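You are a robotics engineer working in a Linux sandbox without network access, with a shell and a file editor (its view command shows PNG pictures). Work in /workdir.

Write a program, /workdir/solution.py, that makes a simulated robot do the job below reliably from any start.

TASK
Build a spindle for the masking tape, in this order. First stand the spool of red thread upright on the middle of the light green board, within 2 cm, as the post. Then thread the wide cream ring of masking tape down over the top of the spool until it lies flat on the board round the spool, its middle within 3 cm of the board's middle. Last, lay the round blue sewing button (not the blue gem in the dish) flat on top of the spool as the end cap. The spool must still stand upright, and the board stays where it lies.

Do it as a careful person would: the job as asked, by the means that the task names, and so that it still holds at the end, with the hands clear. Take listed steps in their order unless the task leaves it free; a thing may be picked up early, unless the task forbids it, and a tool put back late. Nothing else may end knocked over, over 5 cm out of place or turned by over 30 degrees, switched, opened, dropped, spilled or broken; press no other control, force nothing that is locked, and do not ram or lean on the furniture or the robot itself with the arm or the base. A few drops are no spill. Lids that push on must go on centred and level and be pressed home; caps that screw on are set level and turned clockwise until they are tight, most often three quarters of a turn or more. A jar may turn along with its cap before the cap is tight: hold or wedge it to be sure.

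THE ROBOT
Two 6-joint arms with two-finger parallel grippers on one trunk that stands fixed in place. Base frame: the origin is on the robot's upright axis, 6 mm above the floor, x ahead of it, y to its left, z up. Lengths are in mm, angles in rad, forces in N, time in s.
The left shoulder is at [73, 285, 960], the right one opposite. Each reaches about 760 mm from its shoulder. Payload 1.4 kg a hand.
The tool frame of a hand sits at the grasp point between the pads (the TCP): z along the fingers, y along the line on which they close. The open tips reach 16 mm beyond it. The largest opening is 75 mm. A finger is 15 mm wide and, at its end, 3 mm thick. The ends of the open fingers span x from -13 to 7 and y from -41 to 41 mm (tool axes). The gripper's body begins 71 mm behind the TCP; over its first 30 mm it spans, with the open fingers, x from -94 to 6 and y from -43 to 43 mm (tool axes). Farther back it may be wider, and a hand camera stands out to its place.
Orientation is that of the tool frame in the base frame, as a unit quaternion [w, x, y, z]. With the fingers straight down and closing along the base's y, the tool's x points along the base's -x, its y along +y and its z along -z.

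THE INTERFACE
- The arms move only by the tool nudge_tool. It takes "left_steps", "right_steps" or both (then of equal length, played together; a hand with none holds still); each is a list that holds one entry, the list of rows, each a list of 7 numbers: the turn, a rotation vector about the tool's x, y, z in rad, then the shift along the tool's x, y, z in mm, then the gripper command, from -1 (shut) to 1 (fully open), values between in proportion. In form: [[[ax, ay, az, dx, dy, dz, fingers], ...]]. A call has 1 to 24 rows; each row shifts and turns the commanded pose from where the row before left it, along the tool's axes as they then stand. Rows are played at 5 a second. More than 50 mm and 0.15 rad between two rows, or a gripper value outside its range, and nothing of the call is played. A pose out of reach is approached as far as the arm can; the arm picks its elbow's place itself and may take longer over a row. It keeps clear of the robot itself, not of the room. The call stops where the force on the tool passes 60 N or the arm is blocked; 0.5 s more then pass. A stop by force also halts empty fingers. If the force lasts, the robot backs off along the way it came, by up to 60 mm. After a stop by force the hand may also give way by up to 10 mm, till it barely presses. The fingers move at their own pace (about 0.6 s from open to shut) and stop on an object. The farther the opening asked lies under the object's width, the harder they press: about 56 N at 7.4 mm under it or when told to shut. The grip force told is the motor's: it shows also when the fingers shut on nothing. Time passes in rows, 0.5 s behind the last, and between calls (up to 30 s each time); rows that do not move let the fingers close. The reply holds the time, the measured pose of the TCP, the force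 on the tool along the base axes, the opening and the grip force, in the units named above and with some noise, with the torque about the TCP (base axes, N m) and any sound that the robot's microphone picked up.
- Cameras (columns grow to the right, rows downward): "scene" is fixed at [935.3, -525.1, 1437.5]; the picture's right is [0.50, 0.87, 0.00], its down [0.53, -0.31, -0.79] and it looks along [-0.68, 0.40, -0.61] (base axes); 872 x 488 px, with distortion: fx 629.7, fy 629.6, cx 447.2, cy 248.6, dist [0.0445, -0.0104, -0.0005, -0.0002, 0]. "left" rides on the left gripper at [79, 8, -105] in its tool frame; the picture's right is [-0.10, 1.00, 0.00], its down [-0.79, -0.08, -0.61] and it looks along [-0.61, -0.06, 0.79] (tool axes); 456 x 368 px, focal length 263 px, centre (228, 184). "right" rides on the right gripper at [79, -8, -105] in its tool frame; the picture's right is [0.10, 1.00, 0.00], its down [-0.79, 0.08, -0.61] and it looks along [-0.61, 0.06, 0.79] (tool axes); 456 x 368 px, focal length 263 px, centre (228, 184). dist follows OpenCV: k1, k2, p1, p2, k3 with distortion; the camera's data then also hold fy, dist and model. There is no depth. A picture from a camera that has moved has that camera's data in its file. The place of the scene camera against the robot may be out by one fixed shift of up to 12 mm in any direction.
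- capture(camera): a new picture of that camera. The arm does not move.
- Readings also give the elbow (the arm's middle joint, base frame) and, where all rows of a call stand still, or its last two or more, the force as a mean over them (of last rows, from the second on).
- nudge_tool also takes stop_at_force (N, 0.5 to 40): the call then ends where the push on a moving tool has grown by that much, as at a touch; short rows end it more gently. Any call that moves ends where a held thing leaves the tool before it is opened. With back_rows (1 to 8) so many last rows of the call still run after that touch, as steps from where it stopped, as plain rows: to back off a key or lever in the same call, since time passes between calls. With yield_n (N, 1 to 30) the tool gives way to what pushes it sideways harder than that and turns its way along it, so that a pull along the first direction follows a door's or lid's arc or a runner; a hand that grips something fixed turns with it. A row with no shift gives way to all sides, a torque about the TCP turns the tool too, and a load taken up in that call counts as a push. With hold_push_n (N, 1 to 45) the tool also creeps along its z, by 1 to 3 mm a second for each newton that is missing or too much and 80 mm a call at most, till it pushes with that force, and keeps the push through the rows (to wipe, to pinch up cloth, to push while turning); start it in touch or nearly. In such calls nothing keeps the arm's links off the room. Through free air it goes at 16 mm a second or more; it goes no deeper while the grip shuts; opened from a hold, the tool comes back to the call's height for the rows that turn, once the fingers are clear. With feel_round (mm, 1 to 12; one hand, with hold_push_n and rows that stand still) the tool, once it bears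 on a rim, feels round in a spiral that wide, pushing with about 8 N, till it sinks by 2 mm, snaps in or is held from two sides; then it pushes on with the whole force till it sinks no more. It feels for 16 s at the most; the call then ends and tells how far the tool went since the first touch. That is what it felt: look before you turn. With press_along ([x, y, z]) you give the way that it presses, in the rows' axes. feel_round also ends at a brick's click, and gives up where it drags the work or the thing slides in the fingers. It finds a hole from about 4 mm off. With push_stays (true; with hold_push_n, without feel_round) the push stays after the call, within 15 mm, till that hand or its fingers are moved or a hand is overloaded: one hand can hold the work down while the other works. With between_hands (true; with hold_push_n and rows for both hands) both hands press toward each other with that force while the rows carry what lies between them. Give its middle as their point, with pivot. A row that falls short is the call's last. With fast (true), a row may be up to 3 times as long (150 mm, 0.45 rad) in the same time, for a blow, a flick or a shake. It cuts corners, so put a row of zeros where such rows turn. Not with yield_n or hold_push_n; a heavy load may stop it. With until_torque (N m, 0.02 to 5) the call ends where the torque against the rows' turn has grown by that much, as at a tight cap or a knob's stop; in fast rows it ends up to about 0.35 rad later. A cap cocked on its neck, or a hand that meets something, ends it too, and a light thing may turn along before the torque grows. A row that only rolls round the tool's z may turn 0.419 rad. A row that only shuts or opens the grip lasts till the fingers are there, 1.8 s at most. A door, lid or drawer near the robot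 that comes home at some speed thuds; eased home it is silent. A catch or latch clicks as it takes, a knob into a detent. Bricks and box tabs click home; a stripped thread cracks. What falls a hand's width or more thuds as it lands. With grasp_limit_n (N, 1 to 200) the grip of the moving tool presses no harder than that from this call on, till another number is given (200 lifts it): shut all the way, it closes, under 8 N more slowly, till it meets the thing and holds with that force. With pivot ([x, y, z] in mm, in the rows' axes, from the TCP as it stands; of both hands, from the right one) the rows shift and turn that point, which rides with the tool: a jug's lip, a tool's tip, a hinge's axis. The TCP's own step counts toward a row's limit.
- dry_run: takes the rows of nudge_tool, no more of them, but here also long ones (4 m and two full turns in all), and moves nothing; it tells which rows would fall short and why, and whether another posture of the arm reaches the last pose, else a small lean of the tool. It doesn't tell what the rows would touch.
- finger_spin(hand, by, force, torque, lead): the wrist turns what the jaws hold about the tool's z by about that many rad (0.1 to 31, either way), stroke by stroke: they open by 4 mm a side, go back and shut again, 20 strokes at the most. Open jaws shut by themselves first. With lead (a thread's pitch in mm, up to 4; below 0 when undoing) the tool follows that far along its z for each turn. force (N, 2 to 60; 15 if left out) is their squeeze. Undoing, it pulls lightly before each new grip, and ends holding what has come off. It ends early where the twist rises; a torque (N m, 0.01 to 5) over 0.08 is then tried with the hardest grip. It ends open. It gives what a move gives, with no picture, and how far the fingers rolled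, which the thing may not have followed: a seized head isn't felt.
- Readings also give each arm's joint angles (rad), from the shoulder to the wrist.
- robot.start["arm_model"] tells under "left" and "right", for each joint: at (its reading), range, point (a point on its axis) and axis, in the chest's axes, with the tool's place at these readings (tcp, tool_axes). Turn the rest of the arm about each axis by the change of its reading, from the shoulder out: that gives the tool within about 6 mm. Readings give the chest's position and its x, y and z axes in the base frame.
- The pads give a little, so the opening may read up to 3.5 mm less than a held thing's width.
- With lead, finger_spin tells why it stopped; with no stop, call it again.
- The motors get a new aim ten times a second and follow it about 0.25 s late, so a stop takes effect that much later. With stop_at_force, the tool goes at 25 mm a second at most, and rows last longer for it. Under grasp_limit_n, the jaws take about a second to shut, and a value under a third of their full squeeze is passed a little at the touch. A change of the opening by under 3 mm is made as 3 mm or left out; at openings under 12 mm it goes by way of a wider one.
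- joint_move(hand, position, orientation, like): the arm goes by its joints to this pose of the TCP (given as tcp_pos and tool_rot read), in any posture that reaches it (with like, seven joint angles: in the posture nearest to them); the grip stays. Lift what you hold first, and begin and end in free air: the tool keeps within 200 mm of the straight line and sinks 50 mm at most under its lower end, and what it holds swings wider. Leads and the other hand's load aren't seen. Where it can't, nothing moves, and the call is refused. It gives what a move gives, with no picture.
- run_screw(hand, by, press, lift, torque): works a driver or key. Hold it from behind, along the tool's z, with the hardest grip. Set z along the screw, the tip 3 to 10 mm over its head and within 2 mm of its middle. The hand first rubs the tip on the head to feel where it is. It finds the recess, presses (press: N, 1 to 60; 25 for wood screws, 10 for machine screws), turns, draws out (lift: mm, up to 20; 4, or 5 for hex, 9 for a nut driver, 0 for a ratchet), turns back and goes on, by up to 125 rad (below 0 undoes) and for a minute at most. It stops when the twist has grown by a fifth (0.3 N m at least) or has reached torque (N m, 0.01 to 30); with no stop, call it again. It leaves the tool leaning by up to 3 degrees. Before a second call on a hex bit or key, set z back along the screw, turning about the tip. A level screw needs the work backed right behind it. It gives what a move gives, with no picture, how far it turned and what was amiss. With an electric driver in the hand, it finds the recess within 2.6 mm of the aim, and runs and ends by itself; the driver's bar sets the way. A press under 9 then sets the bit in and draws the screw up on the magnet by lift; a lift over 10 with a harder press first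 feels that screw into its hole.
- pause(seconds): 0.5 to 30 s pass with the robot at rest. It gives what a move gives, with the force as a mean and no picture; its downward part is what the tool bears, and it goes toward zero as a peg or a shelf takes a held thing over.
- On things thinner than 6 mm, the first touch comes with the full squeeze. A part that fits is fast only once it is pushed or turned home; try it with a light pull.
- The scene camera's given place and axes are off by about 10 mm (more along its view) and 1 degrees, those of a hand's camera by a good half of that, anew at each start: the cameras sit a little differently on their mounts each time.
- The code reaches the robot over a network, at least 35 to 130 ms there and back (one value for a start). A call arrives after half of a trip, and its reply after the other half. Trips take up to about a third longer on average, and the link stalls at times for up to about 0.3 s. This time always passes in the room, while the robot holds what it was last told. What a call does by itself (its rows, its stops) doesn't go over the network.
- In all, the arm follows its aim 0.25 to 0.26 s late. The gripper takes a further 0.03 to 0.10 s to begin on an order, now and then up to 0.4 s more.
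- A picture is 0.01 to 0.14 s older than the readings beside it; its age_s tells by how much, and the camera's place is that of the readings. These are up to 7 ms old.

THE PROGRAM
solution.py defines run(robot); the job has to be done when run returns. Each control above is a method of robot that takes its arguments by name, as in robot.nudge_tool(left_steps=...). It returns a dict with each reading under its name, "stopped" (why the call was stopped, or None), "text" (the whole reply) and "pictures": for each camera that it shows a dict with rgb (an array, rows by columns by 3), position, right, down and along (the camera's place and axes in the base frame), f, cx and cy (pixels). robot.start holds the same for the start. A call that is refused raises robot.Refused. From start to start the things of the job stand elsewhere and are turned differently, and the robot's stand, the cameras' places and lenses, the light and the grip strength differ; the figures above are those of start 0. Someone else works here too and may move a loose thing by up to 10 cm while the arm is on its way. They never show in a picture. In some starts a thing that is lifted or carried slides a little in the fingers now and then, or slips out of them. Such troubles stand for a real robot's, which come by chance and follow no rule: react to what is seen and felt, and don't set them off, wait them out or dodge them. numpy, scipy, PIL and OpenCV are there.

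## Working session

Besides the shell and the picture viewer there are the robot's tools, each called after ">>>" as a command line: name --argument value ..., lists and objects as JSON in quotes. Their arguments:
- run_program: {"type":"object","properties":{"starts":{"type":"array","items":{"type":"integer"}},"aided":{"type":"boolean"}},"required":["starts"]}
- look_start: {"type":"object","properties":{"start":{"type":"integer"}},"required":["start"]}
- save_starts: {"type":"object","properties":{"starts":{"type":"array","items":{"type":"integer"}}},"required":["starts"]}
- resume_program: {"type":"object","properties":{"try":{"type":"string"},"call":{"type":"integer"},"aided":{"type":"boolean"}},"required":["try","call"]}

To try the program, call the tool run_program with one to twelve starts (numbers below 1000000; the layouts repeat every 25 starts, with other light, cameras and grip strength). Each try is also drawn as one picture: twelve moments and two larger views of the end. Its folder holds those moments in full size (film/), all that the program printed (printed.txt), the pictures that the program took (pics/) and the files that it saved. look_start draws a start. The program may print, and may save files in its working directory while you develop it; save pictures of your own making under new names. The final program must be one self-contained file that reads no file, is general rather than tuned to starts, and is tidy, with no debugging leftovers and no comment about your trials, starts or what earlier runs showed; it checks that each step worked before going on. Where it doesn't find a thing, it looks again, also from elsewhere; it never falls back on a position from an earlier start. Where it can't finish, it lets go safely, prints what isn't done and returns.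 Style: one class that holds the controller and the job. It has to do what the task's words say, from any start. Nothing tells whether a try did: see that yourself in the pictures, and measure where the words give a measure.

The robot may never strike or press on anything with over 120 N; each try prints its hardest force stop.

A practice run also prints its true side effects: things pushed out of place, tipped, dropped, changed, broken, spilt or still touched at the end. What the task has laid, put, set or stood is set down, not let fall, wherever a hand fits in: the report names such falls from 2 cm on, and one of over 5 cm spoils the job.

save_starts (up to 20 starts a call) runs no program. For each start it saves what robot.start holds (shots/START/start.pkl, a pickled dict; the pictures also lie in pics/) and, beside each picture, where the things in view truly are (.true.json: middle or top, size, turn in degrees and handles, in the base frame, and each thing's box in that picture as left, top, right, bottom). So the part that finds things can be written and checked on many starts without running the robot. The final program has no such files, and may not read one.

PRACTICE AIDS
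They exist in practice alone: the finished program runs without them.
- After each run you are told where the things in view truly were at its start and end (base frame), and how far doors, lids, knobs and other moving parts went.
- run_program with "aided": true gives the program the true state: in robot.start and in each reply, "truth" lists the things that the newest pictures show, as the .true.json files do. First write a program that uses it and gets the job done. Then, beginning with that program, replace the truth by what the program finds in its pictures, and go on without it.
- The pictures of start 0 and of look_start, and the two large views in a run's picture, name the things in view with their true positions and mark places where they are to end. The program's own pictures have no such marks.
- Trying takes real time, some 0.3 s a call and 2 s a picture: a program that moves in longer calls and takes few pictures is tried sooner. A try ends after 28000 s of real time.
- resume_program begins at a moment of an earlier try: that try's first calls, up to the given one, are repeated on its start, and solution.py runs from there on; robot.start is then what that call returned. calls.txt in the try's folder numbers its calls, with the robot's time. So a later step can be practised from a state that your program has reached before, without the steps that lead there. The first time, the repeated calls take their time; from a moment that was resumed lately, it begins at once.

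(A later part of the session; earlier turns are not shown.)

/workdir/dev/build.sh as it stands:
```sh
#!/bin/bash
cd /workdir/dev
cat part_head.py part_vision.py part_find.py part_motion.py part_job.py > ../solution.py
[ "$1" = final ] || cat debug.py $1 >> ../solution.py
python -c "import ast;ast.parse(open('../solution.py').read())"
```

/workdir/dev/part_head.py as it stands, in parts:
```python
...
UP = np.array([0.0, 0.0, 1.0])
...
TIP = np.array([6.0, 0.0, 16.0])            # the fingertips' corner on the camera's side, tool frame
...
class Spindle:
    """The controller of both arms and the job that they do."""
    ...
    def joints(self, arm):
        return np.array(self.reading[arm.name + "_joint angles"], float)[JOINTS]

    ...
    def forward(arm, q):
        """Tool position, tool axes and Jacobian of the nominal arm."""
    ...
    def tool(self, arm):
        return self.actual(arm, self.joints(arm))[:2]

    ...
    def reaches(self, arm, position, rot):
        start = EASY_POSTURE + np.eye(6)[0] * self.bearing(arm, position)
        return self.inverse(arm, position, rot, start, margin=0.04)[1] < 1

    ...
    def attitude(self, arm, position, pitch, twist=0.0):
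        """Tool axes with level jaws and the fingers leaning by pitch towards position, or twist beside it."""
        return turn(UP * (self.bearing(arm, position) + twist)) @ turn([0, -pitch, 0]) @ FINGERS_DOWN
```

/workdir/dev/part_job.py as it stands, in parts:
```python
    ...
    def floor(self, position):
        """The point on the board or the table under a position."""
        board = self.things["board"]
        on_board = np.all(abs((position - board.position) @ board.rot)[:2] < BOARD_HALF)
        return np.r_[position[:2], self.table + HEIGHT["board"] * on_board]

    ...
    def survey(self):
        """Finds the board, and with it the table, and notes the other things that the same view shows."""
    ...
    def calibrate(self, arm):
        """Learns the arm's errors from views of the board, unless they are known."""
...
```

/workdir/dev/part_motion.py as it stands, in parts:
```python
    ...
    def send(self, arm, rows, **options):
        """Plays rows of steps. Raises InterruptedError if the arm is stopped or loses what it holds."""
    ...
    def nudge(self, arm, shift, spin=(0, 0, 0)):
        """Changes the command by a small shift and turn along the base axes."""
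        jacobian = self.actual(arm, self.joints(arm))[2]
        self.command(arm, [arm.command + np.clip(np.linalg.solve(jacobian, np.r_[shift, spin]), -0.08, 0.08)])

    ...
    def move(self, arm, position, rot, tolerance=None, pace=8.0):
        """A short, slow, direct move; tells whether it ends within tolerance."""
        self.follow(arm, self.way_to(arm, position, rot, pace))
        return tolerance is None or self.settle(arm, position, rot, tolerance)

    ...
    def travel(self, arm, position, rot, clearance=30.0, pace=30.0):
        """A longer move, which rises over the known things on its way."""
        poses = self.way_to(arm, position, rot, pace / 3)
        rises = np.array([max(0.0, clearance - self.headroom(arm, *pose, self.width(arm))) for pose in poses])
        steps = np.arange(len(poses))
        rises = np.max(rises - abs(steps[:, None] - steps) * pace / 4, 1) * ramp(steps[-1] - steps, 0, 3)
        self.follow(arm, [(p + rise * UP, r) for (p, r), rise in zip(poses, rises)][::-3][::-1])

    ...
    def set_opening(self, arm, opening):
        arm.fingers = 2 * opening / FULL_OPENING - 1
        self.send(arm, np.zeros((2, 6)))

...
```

View /tmp/m.png

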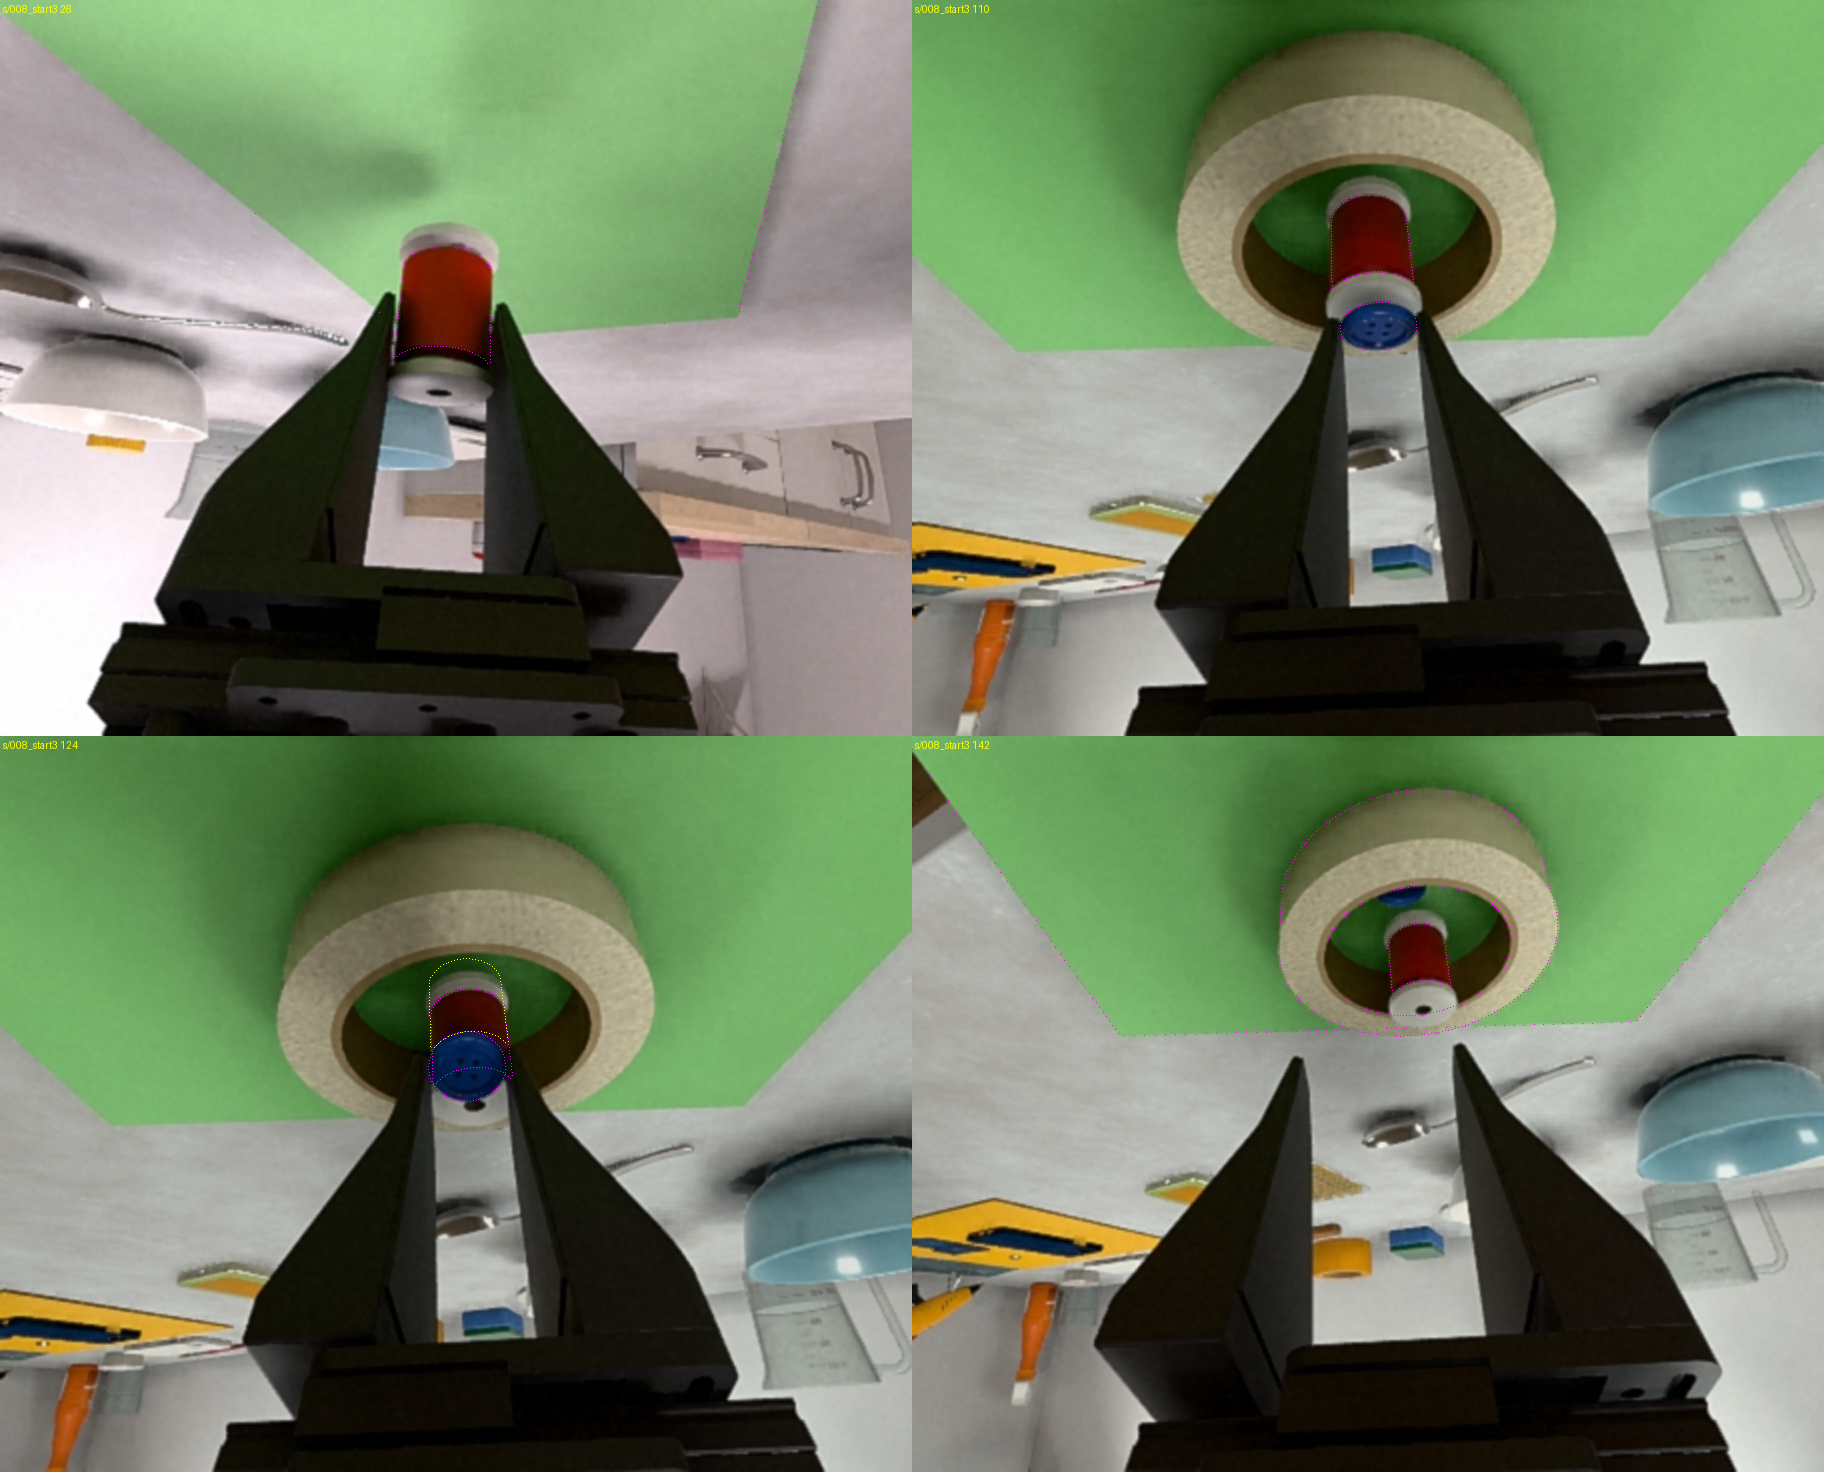

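```bash
cd /workdir; cut -c1-200 runs/008_start6/trace.txt | grep -v "solve_errors\|fit board" | head -130; cat runs/008_start6/printed.txt
```

```text
#1 look -> view1 spool[125.0 -346.0 -0.5] t0 tape[4.0 -396.0 -0.5] t0 button[21.0 238.0 0.3] t0
#1 sight(view1, button) -> <[626.6 335.3 811.4] tilt 0.0 s1.00/1.00> 
#1 sight(view1, tape) -> <[605.5 -293.1 812.7] tilt 0.0 s0.84/0.84> 
#1 sight(view1, spool) -> <[725.0 -243.1 811.4] tilt 0.0 s0.89/0.89> 
#1 t0 transfer(spool)
  #1 plan(spool, [725.0 -243.1 811.4], [604.9 96.4 815.6]) -> (right, 0.84, -1.00) 
  #1 t0 calibrate(right)
    #3 travel(left, [300.2 300.1 974.0], R(p2.9), pace=40) -> None calls 1 err [1.167 1.554 1.496]
    #4 travel(right, [450.8 -5.3 986.0], R(p31.7), pace=40) -> None calls 1 err [-3.6 1.0 -2.7]
    #5 look -> view5 spool[729.9 -249.6 811.1] t0 tape[608.9 -299.6 811.1] t0 button[625.9 334.4 811.9] t0
    #6 travel(right, [542.3 -16.3 944.6], R(p32.0), pace=40) -> None calls 1 err [0.672 0.071 -0.214]
    #7 look -> view7 spool[729.9 -249.6 811.1] t0 tape[608.9 -299.6 811.1] t0 button[625.9 334.4 811.9] t0
    #8 travel(right, [411.9 70.0 923.1], R(p46.3), pace=40) -> None calls 1 err [-2.294 -1.315 0.608]
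    #9 look -> view9 spool[729.9 -249.6 811.1] t0 tape[608.9 -299.6 811.1] t0 button[625.9 334.4 811.9] t0
    #10 travel(right, [474.4 11.9 901.6], R(p50.9), pace=40) -> None calls 1 err [1.2 0.6 6.6]
    #11 look -> view11 spool[729.9 -249.6 811.1] t0 tape[608.9 -299.6 811.1] t0 button[625.9 334.4 811.9] t0
    #12 travel(right, [535.2 56.1 909.9], R(p32.0), pace=40) -> None calls 1 err [0.9 -0.1 3.5]
    #13 look -> view13 spool[729.9 -249.6 811.1] t0 tape[608.9 -299.6 811.1] t0 button[625.9 334.4 811.9] t0
#13 t21 free_hands()
#13 t21 transfer(spool)
  #13 plan(spool, [725.0 -243.1 811.4], [604.9 96.4 815.6]) -> (right, 0.84, -1.00) 
  #13 t21 pick(right, spool, 0.84, -1.00)
    #15 travel(right, [631.7 -251.0 922.8], R(p48.0), clearance=10, pace=30) -> None calls 1 err [-2.045 -2.906 -1.264]
    #16 look -> view16 spool[729.9 -249.6 811.1] t0 tape[608.9 -299.6 811.1] t0 button[625.9 334.4 811.9] t0
    #16 sight(view16, spool, [725.0 -243.1 811.4], within=140) -> <[726.9 -250.2 812.3] tilt 0.0 s0.94/0.94> 
    #17 travel(right, [685.4 -253.3 876.8], R(p48.0), clearance=10, pace=12) -> None calls 1 err [0.452 0.781 0.987]
    #18 look -> view18 spool[729.9 -249.6 811.1] t0 tape[608.9 -299.6 811.1] t0 button[625.9 334.4 811.9] t0
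    #18 sight(view18, spool, [726.9 -250.2 812.3], within=140) -> <[726.8 -248.3 811.9] tilt 0.0 s0.96/0.96> 
      #19 settle(right, [700.1 -250.3 863.0], R(p48.0), 4) -> True calls 0 err [0.349 -0.560 0.085]
    #19 move(right, [700.1 -250.3 863.0], R(p48.0), tolerance=4) -> True calls 1 err [0.349 -0.560 0.085]
      #20 settle(right, [722.3 -248.7 842.9], R(p48.0), 2) -> True calls 0 err [0.410 0.745 0.369]
    #20 move(right, [722.3 -248.7 842.9], R(p48.0), tolerance=2) -> True calls 1 err [0.410 0.745 0.369]
    #21 look -> view21 spool[729.9 -249.6 811.1] t0 tape[608.9 -299.6 811.1] t0 button[625.9 334.4 811.9] t0
    #21 sight(view21, spool, [726.8 -248.3 811.9], within=140) -> <[727.6 -246.3 810.5] tilt 0.0 s0.97/0.97> 
    #22 grip(right, 22.00) -> 26.60 
    #23 move(right, [722.8 -247.9 873.3], R(p48.2)) -> True calls 1 err [0.329 0.371 -1.359]
      #24 look -> view24 spool[729.9 -250.6 839.1] t0 tape[608.9 -299.6 811.1] t0 button[625.9 334.4 811.9] t0
      #24 fit spool -> <[728.2 -247.1 840.3] tilt 1.3 s1.00/0.69> 
    #24 check_held(right) -> view24 tool [20.1 0.0 25.0] world <[728.2 -247.1 840.3] tilt 1.3> w 26.6
  #24 t38 stand_spool(right)
    #25 travel(right, [601.3 93.8 873.4], R(p46.7), clearance=10, pace=18) -> None calls 1 err [-0.459 0.213 -1.983]
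      #26 look -> view26 spool[607.9 93.4 839.1] t2 tape[608.9 -299.6 811.1] t0 button[625.9 334.4 811.9] t0
      #26 fit spool -> <[607.0 98.6 840.4] tilt 9.1 s0.98/0.67> 
    #26 check_held(right) -> view26 tool [17.2 0.2 27.0] world <[607.0 98.6 840.4] tilt 9.1> w 26.6
    #26 board_stays(view26) -> True 
      #27 settle(right, [601.9 94.8 856.4], R(p38.6), 3) -> True calls 0 err [-3.5 -6.4 -1.0]
    #27 move(right, [601.9 94.8 856.4], R(p38.6), tolerance=3) -> True calls 1 err [-3.5 -6.4 -1.0]
      #28 look -> view28 spool[603.9 87.4 821.1] t4 tape[608.9 -299.6 811.1] t0 button[625.9 334.4 811.9] t0
      #28 fit spool -> <[604.2 92.1 824.1] tilt 7.0 s1.00/0.68> 
    #28 check_held(right) -> view28 tool [17.1 0.3 27.1] world <[604.2 92.1 824.1] tilt 7.0> w 26.6
    #28 settle(right, [601.9 94.4 856.5], R(p38.8), tolerance=3) -> True calls 0 err [-3.4 -6.0 -1.1]
      #29 move(right, [598.4 88.4 844.4], R(p44.7), pace=4) -> True calls 1 err [1.5 1.8 4.9]
    #31 lower(right, 9) -> None calls 3 at [601.8 92.0 849.5] F [3.0, 2.1, 0.9]
      #34 move(right, [573.4 72.1 886.7], R(p45.2)) -> True calls 1 err [1.518 0.063 0.886]
  #34 t54 inspect(right, (spool))
    #35 move(right, [570.8 69.3 901.6], R(p45.3), pace=15) -> True calls 1 err [3.7 2.5 3.4]
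    #36 travel(right, [537.2 57.5 910.3], R(p41.7), pace=40) -> None calls 1 err [2.786 1.774 2.205]
    #37 look -> view37 spool[605.9 87.4 815.1] t0 tape[608.9 -299.6 811.1] t0 button[625.9 334.4 811.9] t0
    #37 board_stays(view37) -> True 
    #37 sight(view37, spool, [604.9 96.4 815.6]) -> <[604.1 91.2 818.9] tilt 0.0 s0.94/0.94> 
#37 t57 free_hands()
#37 t57 transfer(tape)
  #37 plan(tape, [605.5 -293.1 812.7], [604.1 91.2 818.9]) -> (right, 0.84, -1.00) 
  #37 t57 pick(right, tape, 0.84, -1.00)
    #39 travel(right, [512.5 -255.5 913.8], R(p48.0), clearance=10, pace=30) -> None calls 1 err [-0.145 -0.932 1.273]
    #40 look -> view40 spool[605.9 87.4 815.1] t0 tape[608.9 -299.6 811.1] t0 button[625.9 334.4 811.9] t0
    #40 sight(view40, tape, [605.5 -293.1 812.7], within=140) -> <[603.8 -299.6 811.7] tilt 0.0 s0.94/0.84> 
    #41 travel(right, [563.0 -256.5 865.9], R(p48.0), clearance=10, pace=12) -> None calls 1 err [-5.0 0.3 -1.8]
    #42 look -> view42 spool[605.9 87.4 815.1] t0 tape[608.9 -299.6 811.1] t0 button[625.9 334.4 811.9] t0
    #42 sight(view42, tape, [603.8 -299.6 811.7], within=140) -> <[605.0 -298.7 810.9] tilt 0.0 s0.94/0.91> 
      #43 settle(right, [579.1 -254.4 851.8], R(p48.0), 4) -> True calls 0 err [-1.849 -0.897 -0.721]
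    #43 move(right, [579.1 -254.4 851.8], R(p48.0), tolerance=4) -> True calls 1 err [-1.849 -0.897 -0.721]
      #45 settle(right, [601.3 -252.5 831.7], R(p48.0), 2) -> True calls 1 err [0.284 -0.382 0.440]
    #45 move(right, [601.3 -252.5 831.7], R(p48.0), tolerance=2) -> True calls 2 err [0.284 -0.382 0.440]
    #46 look -> view46 spool[605.9 87.4 815.1] t0 tape[608.9 -299.6 811.1] t0 button[625.9 334.4 811.9] t0
    #46 sight(view46, tape, [605.0 -298.7 810.9], within=140) -> <[606.2 -297.4 811.1] tilt 0.0 s0.86/0.66> 
    #47 grip(right, 35.00) -> 18.50 
    #48 move(right, [601.6 -252.8 862.1], R(p48.0)) -> True calls 1 err [-3.8 -0.4 -5.8]
      #49 look -> view49 spool[605.9 87.4 815.1] t0 tape[602.9 -300.6 834.1] t2 button[625.9 334.4 811.9] t0
      #49 fit tape -> <[601.1 -297.8 834.8] tilt 1.9 s0.85/0.63> 
    #49 check_held(right) -> view49 tool [16.1 -44.8 14.3] world <[601.1 -297.8 834.8] tilt 1.9> w 18.5
  #49 t75 thread_tape(right)
    #50 travel(right, [640.7 31.1 866.9], R(p48.7), clearance=10, pace=18) -> None calls 1 err [-2.8 0.9 -6.4]
      #51 look -> view51 spool[605.9 87.4 815.1] t0 tape[661.9 -11.6 839.1] t1 button[625.9 334.4 811.9] t0
      #51 fit tape -> <[659.6 -6.7 838.0] tilt 1.4 s0.86/0.70> 
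    #51 check_held(right) -> view51 tool [16.2 -44.9 14.3] world <[659.6 -6.7 838.0] tilt 1.4> w 18.5
    #51 sight(view51, spool, [604.1 91.2 818.9], within=12) -> <[604.9 90.6 816.1] tilt 0.0 s0.87/0.87> 
    #52 travel(right, [573.7 129.1 891.3], R(p48.8), clearance=10, pace=18) -> None calls 1 err [-1.8 -1.6 -7.7]
      #53 look -> view53 spool[587.9 115.4 815.1] t0 tape[601.9 88.4 861.1] t1 button[625.9 334.4 811.9] t0
      #53 fit tape -> <[600.3 93.2 861.4] tilt 1.2 s0.89/0.72> 
    #53 check_held(right) -> view53 tool [16.1 -44.8 14.4] world <[600.3 93.2 861.4] tilt 1.2> w 18.5
    #57 settle(right, [573.7 129.0 889.3], R(p48.7), tolerance=4) -> True calls 4 err [-1.9 -1.9 -3.7]
      #70 settle(right, [573.7 129.0 847.3], R(p48.7), 3) -> False calls 12 err [10.5 10.7 30.2]
    #70 move(right, [573.7 129.0 847.3], R(p48.7), tolerance=3) -> False calls 13 err [10.5 10.7 30.2]
      #71 look -> view71 spool[599.9 125.4 816.1] t3 tape[615.9 102.4 858.1] t3 button[625.9 334.4 811.9] t0
      #71 fit tape -> <[613.8 106.3 855.2] tilt 2.6 s0.85/0.70> 
    #71 check_held(right) -> view71 tool [16.0 -44.8 14.5] world <[613.8 106.3 855.2] tilt 2.6> w 18.5
      !! 75 stopped in row 2 (right hand): the arm was blocked (hand on something outside); the commanded pose is now the measured one ["right joints allow a turn about the tool's z of: [2.094, -1.92]
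      XX #75 settle InterruptedError('the right arm was stopped: stopped in row 2 (right hand): the arm was blocked (hand on something outside); the commanded pose is now the measured one')
#75 t107 free_hands()
  #75 t107 put_aside(right, [606.2 -297.4 811.1])
    #77 travel(right, [602.0 -253.0 863.1], R(p48.5), clearance=10, pace=18) -> None calls 2 err [-5.0 -0.4 1.5]
      #78 look -> view78 spool[593.9 87.4 808.1] t90 tape[602.9 -299.6 843.1] t4 button[625.9 334.4 811.9] t0
      #78 fit tape -> <[601.7 -297.8 843.7] tilt 3.6 s0.81/0.63> 
    #78 check_held(right) -> view78 tool [13.7 -45.1 14.3] world <[601.7 -297.8 843.7] tilt 3.6> w 18.3
      #80 settle(right, [602.1 -252.8 840.4], R(p44.1), 3) -> True calls 1 err [-1.321 0.101 0.512]
    #80 move(right, [602.1 -252.8 840.4], R(p44.1), tolerance=3) -> True calls 2 err [-1.321 0.101 0.512]
      #81 look -> view81 spool[593.9 87.4 808.1] t90 tape[606.9 -299.6 820.1] t1 button[625.9 334.4 811.9] t0
      #81 fit tape -> <[602.6 -297.5 820.3] tilt 0.7 s0.88/0.54> 
    #81 check_held(right) -> view81 tool [15.0 -45.4 12.7] world <[602.6 -297.5 820.3] tilt 0.7> w 18.3
    #82 settle(right, [604.1 -252.3 840.2], R(p44.3), tolerance=3) -> True calls 1 err [-0.322 0.002 -0.300]
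      #83 move(right, [603.8 -252.3 828.9], R(p44.6), pace=4) -> True calls 1 err [3.3 0.0 6.4]
    #86 lower(right, 9) -> None calls 4 at [612.1 -251.7 833.8] F [-1.1, 0.8, 2.7]
      #89 move(right, [579.9 -255.3 873.7], R(p46.7)) -> True calls 1 err [5.9 0.0 10.3]
#89 t128 transfer(tape)
  #89 plan(tape, [606.2 -297.4 811.1], [604.9 90.6 816.1]) -> (right, 0.84, -1.00) 
  #89 t128 pick(right, tape, 0.84, -1.00)
    #90 move(right, [579.2 -255.9 901.6], R(p49.1), pace=15) -> True calls 1 err [2.3 -0.0 6.1]
    #92 travel(right, [513.4 -259.1 912.1], R(p48.0), clearance=10, pace=30) -> None calls 1 err [1.7 -0.5 5.8]
    #93 look -> view93 spool[593.9 87.4 808.1] t90 tape[619.9 -299.6 811.1] t0 button[625.9 334.4 811.9] t0
    #93 sight(view93, tape, [606.2 -297.4 811.1], within=140) -> <[615.0 -296.8 812.1] tilt 0.0 s0.89/0.81> 
    #94 travel(right, [574.0 -253.8 866.3], R(p48.0), clearance=10, pace=12) -> None calls 1 err [-1.7 2.9 4.7]
    #95 look -> view95 spool[593.9 87.4 808.1] t90 tape[619.9 -299.6 811.1] t0 button[625.9 334.4 811.9] t0
    #95 sight(view95, tape, [615.0 -296.8 812.1], within=140) -> <[615.9 -295.8 811.6] tilt 0.0 s0.93/0.93> 
      #96 settle(right, [589.7 -251.5 852.5], R(p48.0), 4) -> True calls 0 err [-1.0 -0.1 3.7]
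    #96 move(right, [589.7 -251.5 852.5], R(p48.0), tolerance=4) -> True calls 1 err [-1.0 -0.1 3.7]
      #99 settle(right, [612.0 -249.6 832.4], R(p48.0), 2) -> True calls 2 err [0.193 0.518 0.999]
    #99 move(right, [612.0 -249.6 832.4], R(p48.0), tolerance=2) -> True calls 3 err [0.193 0.518 0.999]
    #100 look -> view100 spool[593.9 87.4 808.1] t90 tape[619.9 -299.6 811.1] t0 button[625.9 334.4 811.9] t0
    #100 sight(view100, tape, [615.9 -295.8 811.6], within=140) -> <[617.3 -297.1 811.2] tilt 0.0 s0.83/0.65> 
Trying again: the right arm was stopped: stopped in row 2 (right hand): the arm was blocked (hand on something outside); the commanded pose is now the measured one
Trying again: the spool is not where it was
Trying again: the spool is not where it was
Trying again: the spool is not where it was
Not done: spool, tape, button (the spool is nowhere to be seen)
calls 194 real 327
```

```bash
cd /workdir; cut -c1-200 runs/008_start9/trace.txt | grep -v "solve_errors\|fit board" | sed -n '/transfer(button)/,$p' | sed -n 14,90p
```

```text
    #79 look -> view79 spool[583.0 3.3 813.4] t0 tape[580.0 10.3 813.4] t0 button[686.0 224.3 809.2] t0
  #79 t106 inspect(left, (spool, tape))
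    #80 travel(left, [528.5 23.0 926.5], R(p25.7), pace=40) -> None calls 1 err [-0.029 0.105 -0.727]
    #81 look -> view81 spool[583.0 3.3 813.4] t0 tape[580.0 10.3 813.4] t0 button[686.0 224.3 809.2] t0
    #81 board_stays(view81) -> True 
    #81 sight(view81, spool, [579.0 3.3 813.9]) -> <[580.6 3.8 816.3] tilt 0.0 s0.93/0.81> 
    #81 sight(view81, tape, [580.6 3.8 816.3]) -> <[577.8 10.2 815.3] tilt 0.0 s0.84/0.82> 
#81 t108 free_hands()
#81 t108 transfer(button)
  #81 plan(button, [684.0 224.0 809.2], [580.6 3.8 859.3]) -> (left, 0.52, 1.00) 
  #81 t108 pick(left, button, 0.52, 1.00)
    #83 travel(left, [620.1 231.8 929.9], R(p30.0), clearance=10, pace=30) -> None calls 1 err [3.5 1.1 4.3]
    #84 look -> view84 spool[583.0 3.3 813.4] t0 tape[580.0 10.3 813.4] t0 button[686.0 224.3 809.2] t0
    #84 sight(view84, button, [684.0 224.0 809.2], within=140) -> <[685.7 223.8 810.2] tilt 0.0 s1.00/1.00> 
    #85 travel(left, [656.5 227.3 870.3], R(p30.0), clearance=10, pace=12) -> None calls 1 err [-2.157 1.186 -2.358]
    #86 look -> view86 spool[583.0 3.3 813.4] t0 tape[580.0 10.3 813.4] t0 button[686.0 224.3 809.2] t0
    #86 sight(view86, button, [685.7 223.8 810.2], within=140) -> <[684.0 222.6 809.2] tilt 0.0 s1.00/1.00> 
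      #87 settle(left, [664.8 225.0 858.0], R(p30.0), 4) -> True calls 0 err [0.120 0.060 0.143]
    #87 move(left, [664.8 225.0 858.0], R(p30.0), tolerance=4) -> True calls 1 err [0.120 0.060 0.143]
      #88 settle(left, [679.6 223.2 832.0], R(p30.0), 2) -> True calls 0 err [1.120 0.647 0.552]
    #88 move(left, [679.6 223.2 832.0], R(p30.0), tolerance=2) -> True calls 1 err [1.120 0.647 0.552]
      #89 move(left, [680.8 223.8 824.6], R(p30.2), pace=4) -> True calls 1 err [-0.578 0.391 1.963]
    #91 lower(left, 6.00) -> None calls 3 at [680.3 224.2 825.5] F [6.0, -0.4, 6.1]
    #92 look -> view92 spool[583.0 3.3 813.4] t0 tape[580.0 10.3 813.4] t0 button[686.0 224.3 809.2] t0
    #92 sight(view92, button, [684.0 222.6 808.7], within=140) -> <[681.0 222.9 810.0] tilt 0.0 s1.00/1.00> 
      #94 settle(left, [676.7 223.4 832.8], R(p30.0), 2) -> True calls 1 err [0.328 0.477 0.602]
    #94 move(left, [676.7 223.4 832.8], R(p30.0), tolerance=2) -> True calls 2 err [0.328 0.477 0.602]
      #95 move(left, [677.0 223.9 825.4], R(p30.3), pace=4) -> True calls 1 err [-0.133 0.348 2.650]
    #97 lower(left, 6.00) -> None calls 3 at [678.8 222.8 828.5] F [-0.1, 0.4, 1.0]
    #98 look -> view98 spool[583.0 3.3 813.4] t0 tape[580.0 10.3 813.4] t0 button[686.0 224.3 809.2] t0
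    #98 sight(view98, button, [681.0 222.9 811.8], within=140) -> <[678.8 223.1 812.2] tilt 0.0 s0.89/0.89> 
      #105 settle(left, [674.5 223.6 835.1], R(p30.0), 2) -> True calls 6 err [0.661 0.018 2.645]
    #105 move(left, [674.5 223.6 835.1], R(p30.0), tolerance=2) -> True calls 7 err [0.661 0.018 2.645]
      #106 move(left, [675.1 223.6 829.7], R(p30.0), pace=4) -> True calls 1 err [-0.9 0.1 -3.1]
    #108 lower(left, 6.00) -> None calls 3 at [674.0 223.8 826.0] F [5.3, -0.2, 5.4]
    #109 look -> view109 spool[583.0 3.3 813.4] t0 tape[580.0 10.3 813.4] t0 button[686.0 224.3 809.2] t0
    #109 sight(view109, button, [678.8 223.1 809.1], within=140) -> <[680.2 223.5 810.6] tilt 0.0 s1.00/1.00> 
    #110 grip(left, 18.00) -> 0.00 
    XX #110 pick InterruptedError('the fingers missed the button')
#110 t141 free_hands()
  #112 move(left, [652.6 227.4 919.9], R(p30.1), pace=15) -> True calls 1 err [-2.2 -1.1 -3.8]
#112 t145 transfer(button)
  #112 plan(button, [680.2 223.5 810.6], [580.6 3.8 859.3]) -> (left, 0.52, 1.00) 
  #112 t145 pick(left, button, 0.52, 1.00)
    #114 travel(left, [616.3 231.4 931.4], R(p30.0), clearance=10, pace=30) -> None calls 1 err [-0.386 0.682 0.753]
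    #115 look -> view115 spool[583.0 3.3 813.4] t0 tape[580.0 10.3 813.4] t0 button[701.0 222.3 809.2] t0
    #115 sight(view115, button, [680.2 223.5 810.6], within=140) -> <[699.2 225.1 811.5] tilt 0.0 s1.00/1.00> 
    XX #115 pick InterruptedError('the button needs another grip')
#115 t147 free_hands()
#115 t147 transfer(button)
  #115 plan(button, [699.2 225.1 811.5], [580.6 3.8 859.3]) -> (left, 0.59, 1.00) 
  #115 t147 pick(left, button, 0.59, 1.00)
    #117 travel(left, [627.5 233.5 927.6], R(p34.0), clearance=10, pace=30) -> None calls 1 err [-1.003 1.227 1.053]
    #118 look -> view118 spool[583.0 3.3 813.4] t0 tape[580.0 10.3 813.4] t0 button[701.0 222.3 809.2] t0
    #118 sight(view118, button, [699.2 225.1 811.5], within=140) -> <[701.1 224.8 811.6] tilt 0.0 s1.00/1.00> 
    #119 travel(left, [668.2 228.6 869.7], R(p34.0), clearance=10, pace=12) -> None calls 1 err [2.528 -0.389 1.099]
    #120 look -> view120 spool[583.0 3.3 813.4] t0 tape[580.0 10.3 813.4] t0 button[701.0 222.3 809.2] t0
    #120 sight(view120, button, [701.1 224.8 811.6], within=140) -> <[698.1 220.8 811.0] tilt 0.0 s1.00/1.00> 
      #121 settle(left, [676.4 223.4 858.4], R(p34.0), 4) -> True calls 0 err [0.828 0.808 0.926]
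    #121 move(left, [676.4 223.4 858.4], R(p34.0), tolerance=4) -> True calls 1 err [0.828 0.808 0.926]
      #122 settle(left, [693.1 221.4 833.6], R(p34.0), 2) -> True calls 0 err [-0.375 1.319 0.110]
    #122 move(left, [693.1 221.4 833.6], R(p34.0), tolerance=2) -> True calls 1 err [-0.375 1.319 0.110]
      #123 move(left, [692.7 222.7 825.7], R(p34.0), pace=4) -> True calls 1 err [2.409 -0.933 1.508]
    #125 lower(left, 6.00) -> None calls 3 at [695.0 221.8 826.3] F [5.5, -1.2, 4.5]
    #126 look -> view126 spool[583.0 3.3 813.4] t0 tape[580.0 10.3 813.4] t0 button[701.0 222.3 809.2] t0
    #126 sight(view126, button, [698.1 220.8 809.8], within=140) -> <[690.6 221.9 812.3] tilt 0.0 s0.83/0.83> 
      #130 settle(left, [685.5 222.5 834.9], R(p34.0), 2) -> True calls 3 err [1.238 0.109 1.128]
    #130 move(left, [685.5 222.5 834.9], R(p34.0), tolerance=2) -> True calls 4 err [1.238 0.109 1.128]
      #131 move(left, [686.7 222.6 828.0], R(p34.2), pace=4) -> True calls 1 err [1.7 -0.2 5.4]
    #136 lower(left, 6.00) -> None calls 6 at [687.1 222.9 825.7] F [2.4, 0.6, 3.9]
    #137 look -> view137 spool[583.0 3.3 813.4] t0 tape[580.0 10.3 813.4] t0 button[701.0 222.3 809.2] t0
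    #137 sight(view137, button, [690.6 221.9 809.1], within=140) -> <[689.3 222.6 811.6] tilt 0.0 s0.79/0.79> 
      #141 settle(left, [684.2 223.2 834.2], R(p34.0), 2) -> True calls 3 err [-0.403 -0.117 0.862]
    #141 move(left, [684.2 223.2 834.2], R(p34.0), tolerance=2) -> True calls 4 err [-0.403 -0.117 0.862]
      #142 move(left, [683.8 223.1 827.1], R(p33.5), pace=4) -> True calls 1 err [-1.652 -0.114 -0.647]
    #144 lower(left, 6.00) -> None calls 3 at [682.6 222.9 826.6] F [0.1, 0.0, 3.0]
    #145 look -> view145 spool[583.0 3.3 813.4] t0 tape[580.0 10.3 813.4] t0 button[701.0 222.3 809.2] t0
```

```bash
cd /workdir; cat dev/hack2.py | head -40; cat > dev/hack3.py <<'EOF'

def HACK(robot):
    S=Spindle(robot); S.survey(); arm=S.arms[0]; S.calibrate(arm)
    S.set_opening(arm,40)
    b=S.things['board']
    for pitch,dr,F,n,gap in ((0.55,0,2,4,8),(0.55,0,2,8,8),(0.55,-20,4,8,8),(0.55,10,1,12,8),(0.75,20,2,10,8),(0.35,-60,2,10,8),(0.55,0,2,12,3)):
        d=b.position-arm.points[0]; d[2]=0; d/=np.linalg.norm(d)
        place=S.floor(b.position+d*dr)
        rot=S.attitude(arm,place,pitch)
        pos=place-rot@TIP
        if not S.reaches(arm,pos,rot): print('no reach',pitch,dr); continue
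        S.travel(arm,pos+40*UP,rot)
        S.move(arm,pos+gap*UP,rot,tolerance=2)
        p0,R0=S.tool(arm); c0=S.forward(arm,arm.command)[0]-S.forward(arm,S.joints(arm))[0]
        print('--- pitch',pitch,'F',F,'n',n,'tip before',np.round(p0+R0@TIP-place,1),'cmd-meas',np.round(c0,1),'F',S.reading['right_force'],'t',S.reading['t'])
        down=-(S.forward(arm,arm.command)[1].T@UP)
        S.reading=robot.nudge_tool(right_steps=[[[0,0,0,0,0,0,arm.fingers]]*n],hold_push_n=F,press_along=[float(x) for x in down])
        print([l for l in S.reading['text'].split('\n') if not l.startswith(('left_','chest','truth'))])
        p1,R1=S.tool(arm); print('tip after',np.round(p1+R1@TIP-place,1))
        for i in range(2):
            S.send(arm,np.zeros((3,6))); p1,R1=S.tool(arm); print('  rest',np.round(p1+R1@TIP-place,1),S.reading['right_force'])
        for i in range(5):
            S.nudge(arm,5*UP); p1,R1=S.tool(arm); print('  up5',np.round(p1+R1@TIP-place,1),S.reading['right_force'])
        S.reading=robot.joint_move(hand='right',position=list(np.array(S.reading['right_tcp_pos'])+[0,0,30]),orientation=S.reading['right_tool_rot'])
        arm.command=S.joints(arm)
EOF
dev/build.sh hack3.py
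```

```text
def HACK(robot):
    S=Spindle(robot); S.survey(); arm=S.arms[1]; rec=[]; S.make_room(arm)
    rng=np.random.default_rng(1)
    for p,pitch in (([420,50,S.table+90],0.05),([600,100,S.table+90],0.55)):
        p=np.array(p,float); R=S.attitude(arm,p,pitch); S.travel(arm,p,R)
        for i in range(6):
            for G,M,K in ((.8,1.5,0),(.6,1.0,3),(1,1.5,2)):
                S.G,S.M,S.K=G,M,K
                t=p+rng.normal(0,4,3); S.move(arm,t,R); e0=np.linalg.norm(S.tool(arm)[0]-t); errs=[e0]
                oc=S.command
                def cc(arm,aims): r=oc(arm,aims); errs.append(np.linalg.norm(S.tool(arm)[0]-t)); return r
                S.command=cc; ok=S.settle(arm,t,R,1.2); del S.command
                rec.append((pitch,(G,M,K),errs,np.degrees(np.linalg.norm(turn_vector(S.tool(arm)[1]@R.T)))))
    _pk.dump(rec,open('rec.pkl','wb')); print(arm.lags)
```

>>> run_program --starts '[0]' --aided true

```text
start 0: the program ran to its end; ended at 132 s after 103 calls; force stops 0; side effects: none; picture: runs/009_start0/film.png
truly, at the start (base frame, mm): thread spool middle [489.0, -284.0, 795.0], turned -103.0 degrees; small green backdrop board middle [415.0, -32.0, 776.0], turned 91.0 degrees; masking tape middle [388.0, -383.0, 786.0], turned -162.0 degrees; button middle [399.0, 258.0, 776.0], turned -50.0 degrees; spoon middle [635.0, -27.0, 783.0], turned -86.0 degrees
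truly, at the end (base frame, mm): thread spool middle [489.0, -284.0, 795.0], turned -103.0 degrees; small green backdrop board middle [415.0, -33.0, 776.0], turned 91.0 degrees; masking tape middle [388.0, -383.0, 786.0], turned -162.0 degrees; button middle [399.0, 258.0, 776.0], turned -50.0 degrees; spoon middle [635.0, -27.0, 783.0], turned -86.0 degrees; soaking bowl middle [712.0, 138.0, 804.0], turned -94.0 degrees; bead bowl middle [770.0, -36.0, 802.0], turned -94.0 degrees
truly, parts that move: kitchen scale tare button slides from 0 (shut) to 2 (open) mm: -0 at the start, -0 to -0 on the way, -0 at the end
 -0.4, 1.8] t 88.3
['t: 91.0', 'right_tcp_pos: [425.6, -11.4, 801.4]', 'right_tool_rot: [0.374, -0.287, 0.872, 0.127]', 'right_force: [-1.9, -1.1, 4.3]', 'right_mean force: [-0.86, -0.41, 4.25]', 'right_moment: [-0.09, 0.04, -0.05]', 'right_grip_width: 40.0', 'right_finger_force: 0.0', 'right_joint angles: [0.672, 0.534, 0.0, 2.124, -0.33, 1.588, 0.028]', 'right_elbow: [181.0, -203.9, 1186.9]', "right joints allow a turn about the tool's z of: [2.094, -2.094]"]
tip after [3.3 4.3 0.4]
  rest [3.3 4.3 0.4] [-1.2, -0.1, 2.5]
  rest [3.3 4.3 0.4] [-1.3, 0.3, 3.9]
  up5 [3.6 4.5 1.3] [0.9, 1.3, 1.1]
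  up5 [2.7 5.  1. ] [1.2, 0.5, -1.0]
  up5 [-0.5  2.1  0.9] [0.5, -1.2, -2.4]
  up5 [-3.4 -0.7  3. ] [0.9, 0.9, -3.4]
  up5 [-4.  -1.3  8.4] [1.0, -0.1, -1.3]
--- pitch 0.35 F 2 n 10 tip before [0.1 0.5 7.3] cmd-meas [ -2.8  -4.1 -10.2] F [-0.8, 0.0, 2.5] t 103.0
['t: 105.6', 'right_tcp_pos: [369.0, -60.3, 799.1]', 'right_tool_rot: [0.189, -0.308, 0.931, 0.055]', 'right_force: [-1.8, -1.4, 5.5]', 'right_mean force: [-1.49, -0.69, 4.27]', 'right_moment: [0.0, 0.07, -0.03]', 'right_grip_width: 40.0', 'right_finger_force: 0.0', 'right_joint angles: [0.668, 0.478, 0.0, 2.004, 0.264, 1.597, 0.023]', 'right_elbow: [170.9, -212.2, 1194.2]', "right joints allow a turn about the tool's z of: [2.094, -2.094]"]
tip after [ 1.5  1.  -0.4]
  rest [ 1.5  1.  -0.4] [-2.7, -1.6, 4.5]
  rest [ 1.5  1.  -0.4] [-2.5, -1.4, 5.1]
  up5 [1.6 1.1 0.3] [-2.8, -2.5, 1.2]
  up5 [-0.8 -0.7  0.5] [-2.3, -1.0, 0.0]
  up5 [-2.6 -2.   1. ] [0.8, 0.7, -2.2]
  up5 [-4.2 -3.2  2.8] [-1.1, 0.7, -3.2]
  up5 [-4.6 -3.5  7.6] [-0.5, -0.2, -1.8]
--- pitch 0.55 F 2 n 12 tip before [1.6 0.2 4.1] cmd-meas [-3.5 -0.3 -8.7] F [-3.0, -1.4, -1.4] t 120.5
['t: 123.5', 'right_tcp_pos: [415.2, -21.6, 800.7]', 'right_tool_rot: [0.284, -0.299, 0.906, 0.093]', 'right_force: [-3.2, -2.1, 4.2]', 'right_mean force: [-3.07, -2.23, 3.99]', 'right_moment: [-0.07, 0.11, -0.03]', 'right_grip_width: 40.0', 'right_finger_force: 0.0', 'right_joint angles: [0.67, 0.548, 0.0, 1.963, 0.024, 1.59, 0.026]', 'right_elbow: [183.0, -202.0, 1185.1]', "right joints allow a turn about the tool's z of: [2.094, -2.094]"]
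tip after [ 4.9  4.3 -0. ]
  rest [ 4.9  4.3 -0. ] [-3.6, -1.9, 4.2]
  rest [ 4.9  4.3 -0. ] [-2.4, -3.2, 3.9]
  up5 [5.1 5.1 0.9] [-0.8, -0.8, 2.5]
  up5 [5.6 4.4 0.9] [0.2, 0.6, 1.0]
  up5 [3.2 3.  1.6] [0.8, -0.3, -1.7]
  up5 [-2.3  0.1  2.2] [1.3, 0.0, -3.1]
  up5 [-2.3 -1.   6.1] [-0.8, -0.3, -1.6]
calls 103 real 118
```

```bash
cd /workdir; grep -v "^\['t:" runs/009_start0/printed.txt | cut -c1-150; grep "^\['t:" runs/009_start0/printed.txt | cut -c1-14
```

```text
--- pitch 0.55 F 2 n 4 tip before [-0.9 -1.6  5.7] cmd-meas [1.3 1.3 4. ] F [-0.2, 0.2, -0.7] t 31.2
tip after [2.2 0.6 3.3]
  rest [2.3 0.7 2.7] [-0.3, 0.1, 2.3]
  rest [2.3 0.7 2.7] [-0.3, 0.6, 1.6]
  up5 [ 1.2 -0.1  2.9] [-0.6, -0.5, -1.0]
  up5 [-0.9 -1.7  2.2] [0.5, 0.8, -1.7]
  up5 [-2.3 -2.2  5.2] [1.9, 1.8, -2.3]
  up5 [-2.7 -2.5 10. ] [0.1, 0.6, -2.5]
  up5 [-3.6 -3.2 16. ] [-0.8, 0.3, -1.8]
--- pitch 0.55 F 2 n 8 tip before [-0.5 -0.5  6.7] cmd-meas [-2.8 -2.2 -8.8] F [-1.8, -0.9, 1.4] t 44.7
tip after [ 3.7  2.4 -0.1]
  rest [ 3.4  2.8 -0.1] [-0.5, -0.1, 4.5]
  rest [ 3.4  2.8 -0.1] [-0.9, 0.2, 4.1]
  up5 [4.3 2.2 0.8] [-0.7, 0.8, 1.7]
  up5 [4.1 2.1 0.7] [-0.1, 0.6, 0.2]
  up5 [1.8 0.8 1. ] [-0.1, 1.2, -1.4]
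  up5 [-3.  -2.7  1.5] [0.7, 1.0, -2.1]
  up5 [-4.8 -3.   6.5] [0.8, 0.5, -2.0]
--- pitch 0.55 F 4 n 8 tip before [0.1 0.2 8.2] cmd-meas [ -2.7  -3.8 -11.7] F [-0.3, 1.8, 1.6] t 59.2
tip after [4.7 3.8 0.4]
  rest [4.7 3.8 0.4] [-1.6, -0.8, 4.0]
  rest [4.7 3.8 0.4] [-1.2, 0.0, 4.9]
  up5 [4.7 3.8 0.4] [0.4, 0.9, 1.9]
  up5 [4.5 3.5 0.6] [2.2, 2.3, 0.2]
  up5 [1.1 1.5 1.3] [0.1, 0.6, -3.6]
  up5 [-3.3 -2.3  1.9] [2.3, 1.8, -3.5]
  up5 [-4.9 -3.5  6.4] [1.5, 0.8, -1.3]
--- pitch 0.55 F 1 n 12 tip before [-1.6 -0.2  7.6] cmd-meas [ -1.3  -2.4 -12. ] F [-0.8, 0.1, 2.1] t 73.7
tip after [ 2.5  3.  -0. ]
  rest [ 2.5  3.  -0. ] [-2.0, -1.1, 3.6]
  rest [ 2.5  3.  -0. ] [-1.5, -1.3, 3.8]
  up5 [2.7 3.1 0.7] [-1.4, -2.4, 2.5]
  up5 [3.3 2.4 0.7] [-0.7, -0.1, -0.1]
  up5 [1.9 1.4 1.4] [1.2, 0.3, -1.2]
  up5 [-4.7 -2.5  0.9] [-0.2, 0.1, -2.1]
  up5 [-5.7 -3.2  5.5] [-0.2, 0.0, -2.1]
--- pitch 0.75 F 2 n 10 tip before [-0.8  1.2  8.8] cmd-meas [ -3.7  -2.2 -12.2] F [0.3, -0.4, 1.8] t 88.3
tip after [3.3 4.3 0.4]
  rest [3.3 4.3 0.4] [-1.2, -0.1, 2.5]
  rest [3.3 4.3 0.4] [-1.3, 0.3, 3.9]
  up5 [3.6 4.5 1.3] [0.9, 1.3, 1.1]
  up5 [2.7 5.  1. ] [1.2, 0.5, -1.0]
  up5 [-0.5  2.1  0.9] [0.5, -1.2, -2.4]
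  up5 [-3.4 -0.7  3. ] [0.9, 0.9, -3.4]
  up5 [-4.  -1.3  8.4] [1.0, -0.1, -1.3]
--- pitch 0.35 F 2 n 10 tip before [0.1 0.5 7.3] cmd-meas [ -2.8  -4.1 -10.2] F [-0.8, 0.0, 2.5] t 103.0
tip after [ 1.5  1.  -0.4]
  rest [ 1.5  1.  -0.4] [-2.7, -1.6, 4.5]
  rest [ 1.5  1.  -0.4] [-2.5, -1.4, 5.1]
  up5 [1.6 1.1 0.3] [-2.8, -2.5, 1.2]
  up5 [-0.8 -0.7  0.5] [-2.3, -1.0, 0.0]
  up5 [-2.6 -2.   1. ] [0.8, 0.7, -2.2]
  up5 [-4.2 -3.2  2.8] [-1.1, 0.7, -3.2]
  up5 [-4.6 -3.5  7.6] [-0.5, -0.2, -1.8]
--- pitch 0.55 F 2 n 12 tip before [1.6 0.2 4.1] cmd-meas [-3.5 -0.3 -8.7] F [-3.0, -1.4, -1.4] t 120.5
tip after [ 4.9  4.3 -0. ]
  rest [ 4.9  4.3 -0. ] [-3.6, -1.9, 4.2]
  rest [ 4.9  4.3 -0. ] [-2.4, -3.2, 3.9]
  up5 [5.1 5.1 0.9] [-0.8, -0.8, 2.5]
  up5 [5.6 4.4 0.9] [0.2, 0.6, 1.0]
  up5 [3.2 3.  1.6] [0.8, -0.3, -1.7]
  up5 [-2.3  0.1  2.2] [1.3, 0.0, -3.1]
  up5 [-2.3 -1.   6.1] [-0.8, -0.3, -1.6]
calls 103 real 118
['t: 32.6', 'r
['t: 46.9', 'r
['t: 61.4', 'r
['t: 76.7', 'r
['t: 91.0', 'r
['t: 105.6', '
['t: 123.5', '
```

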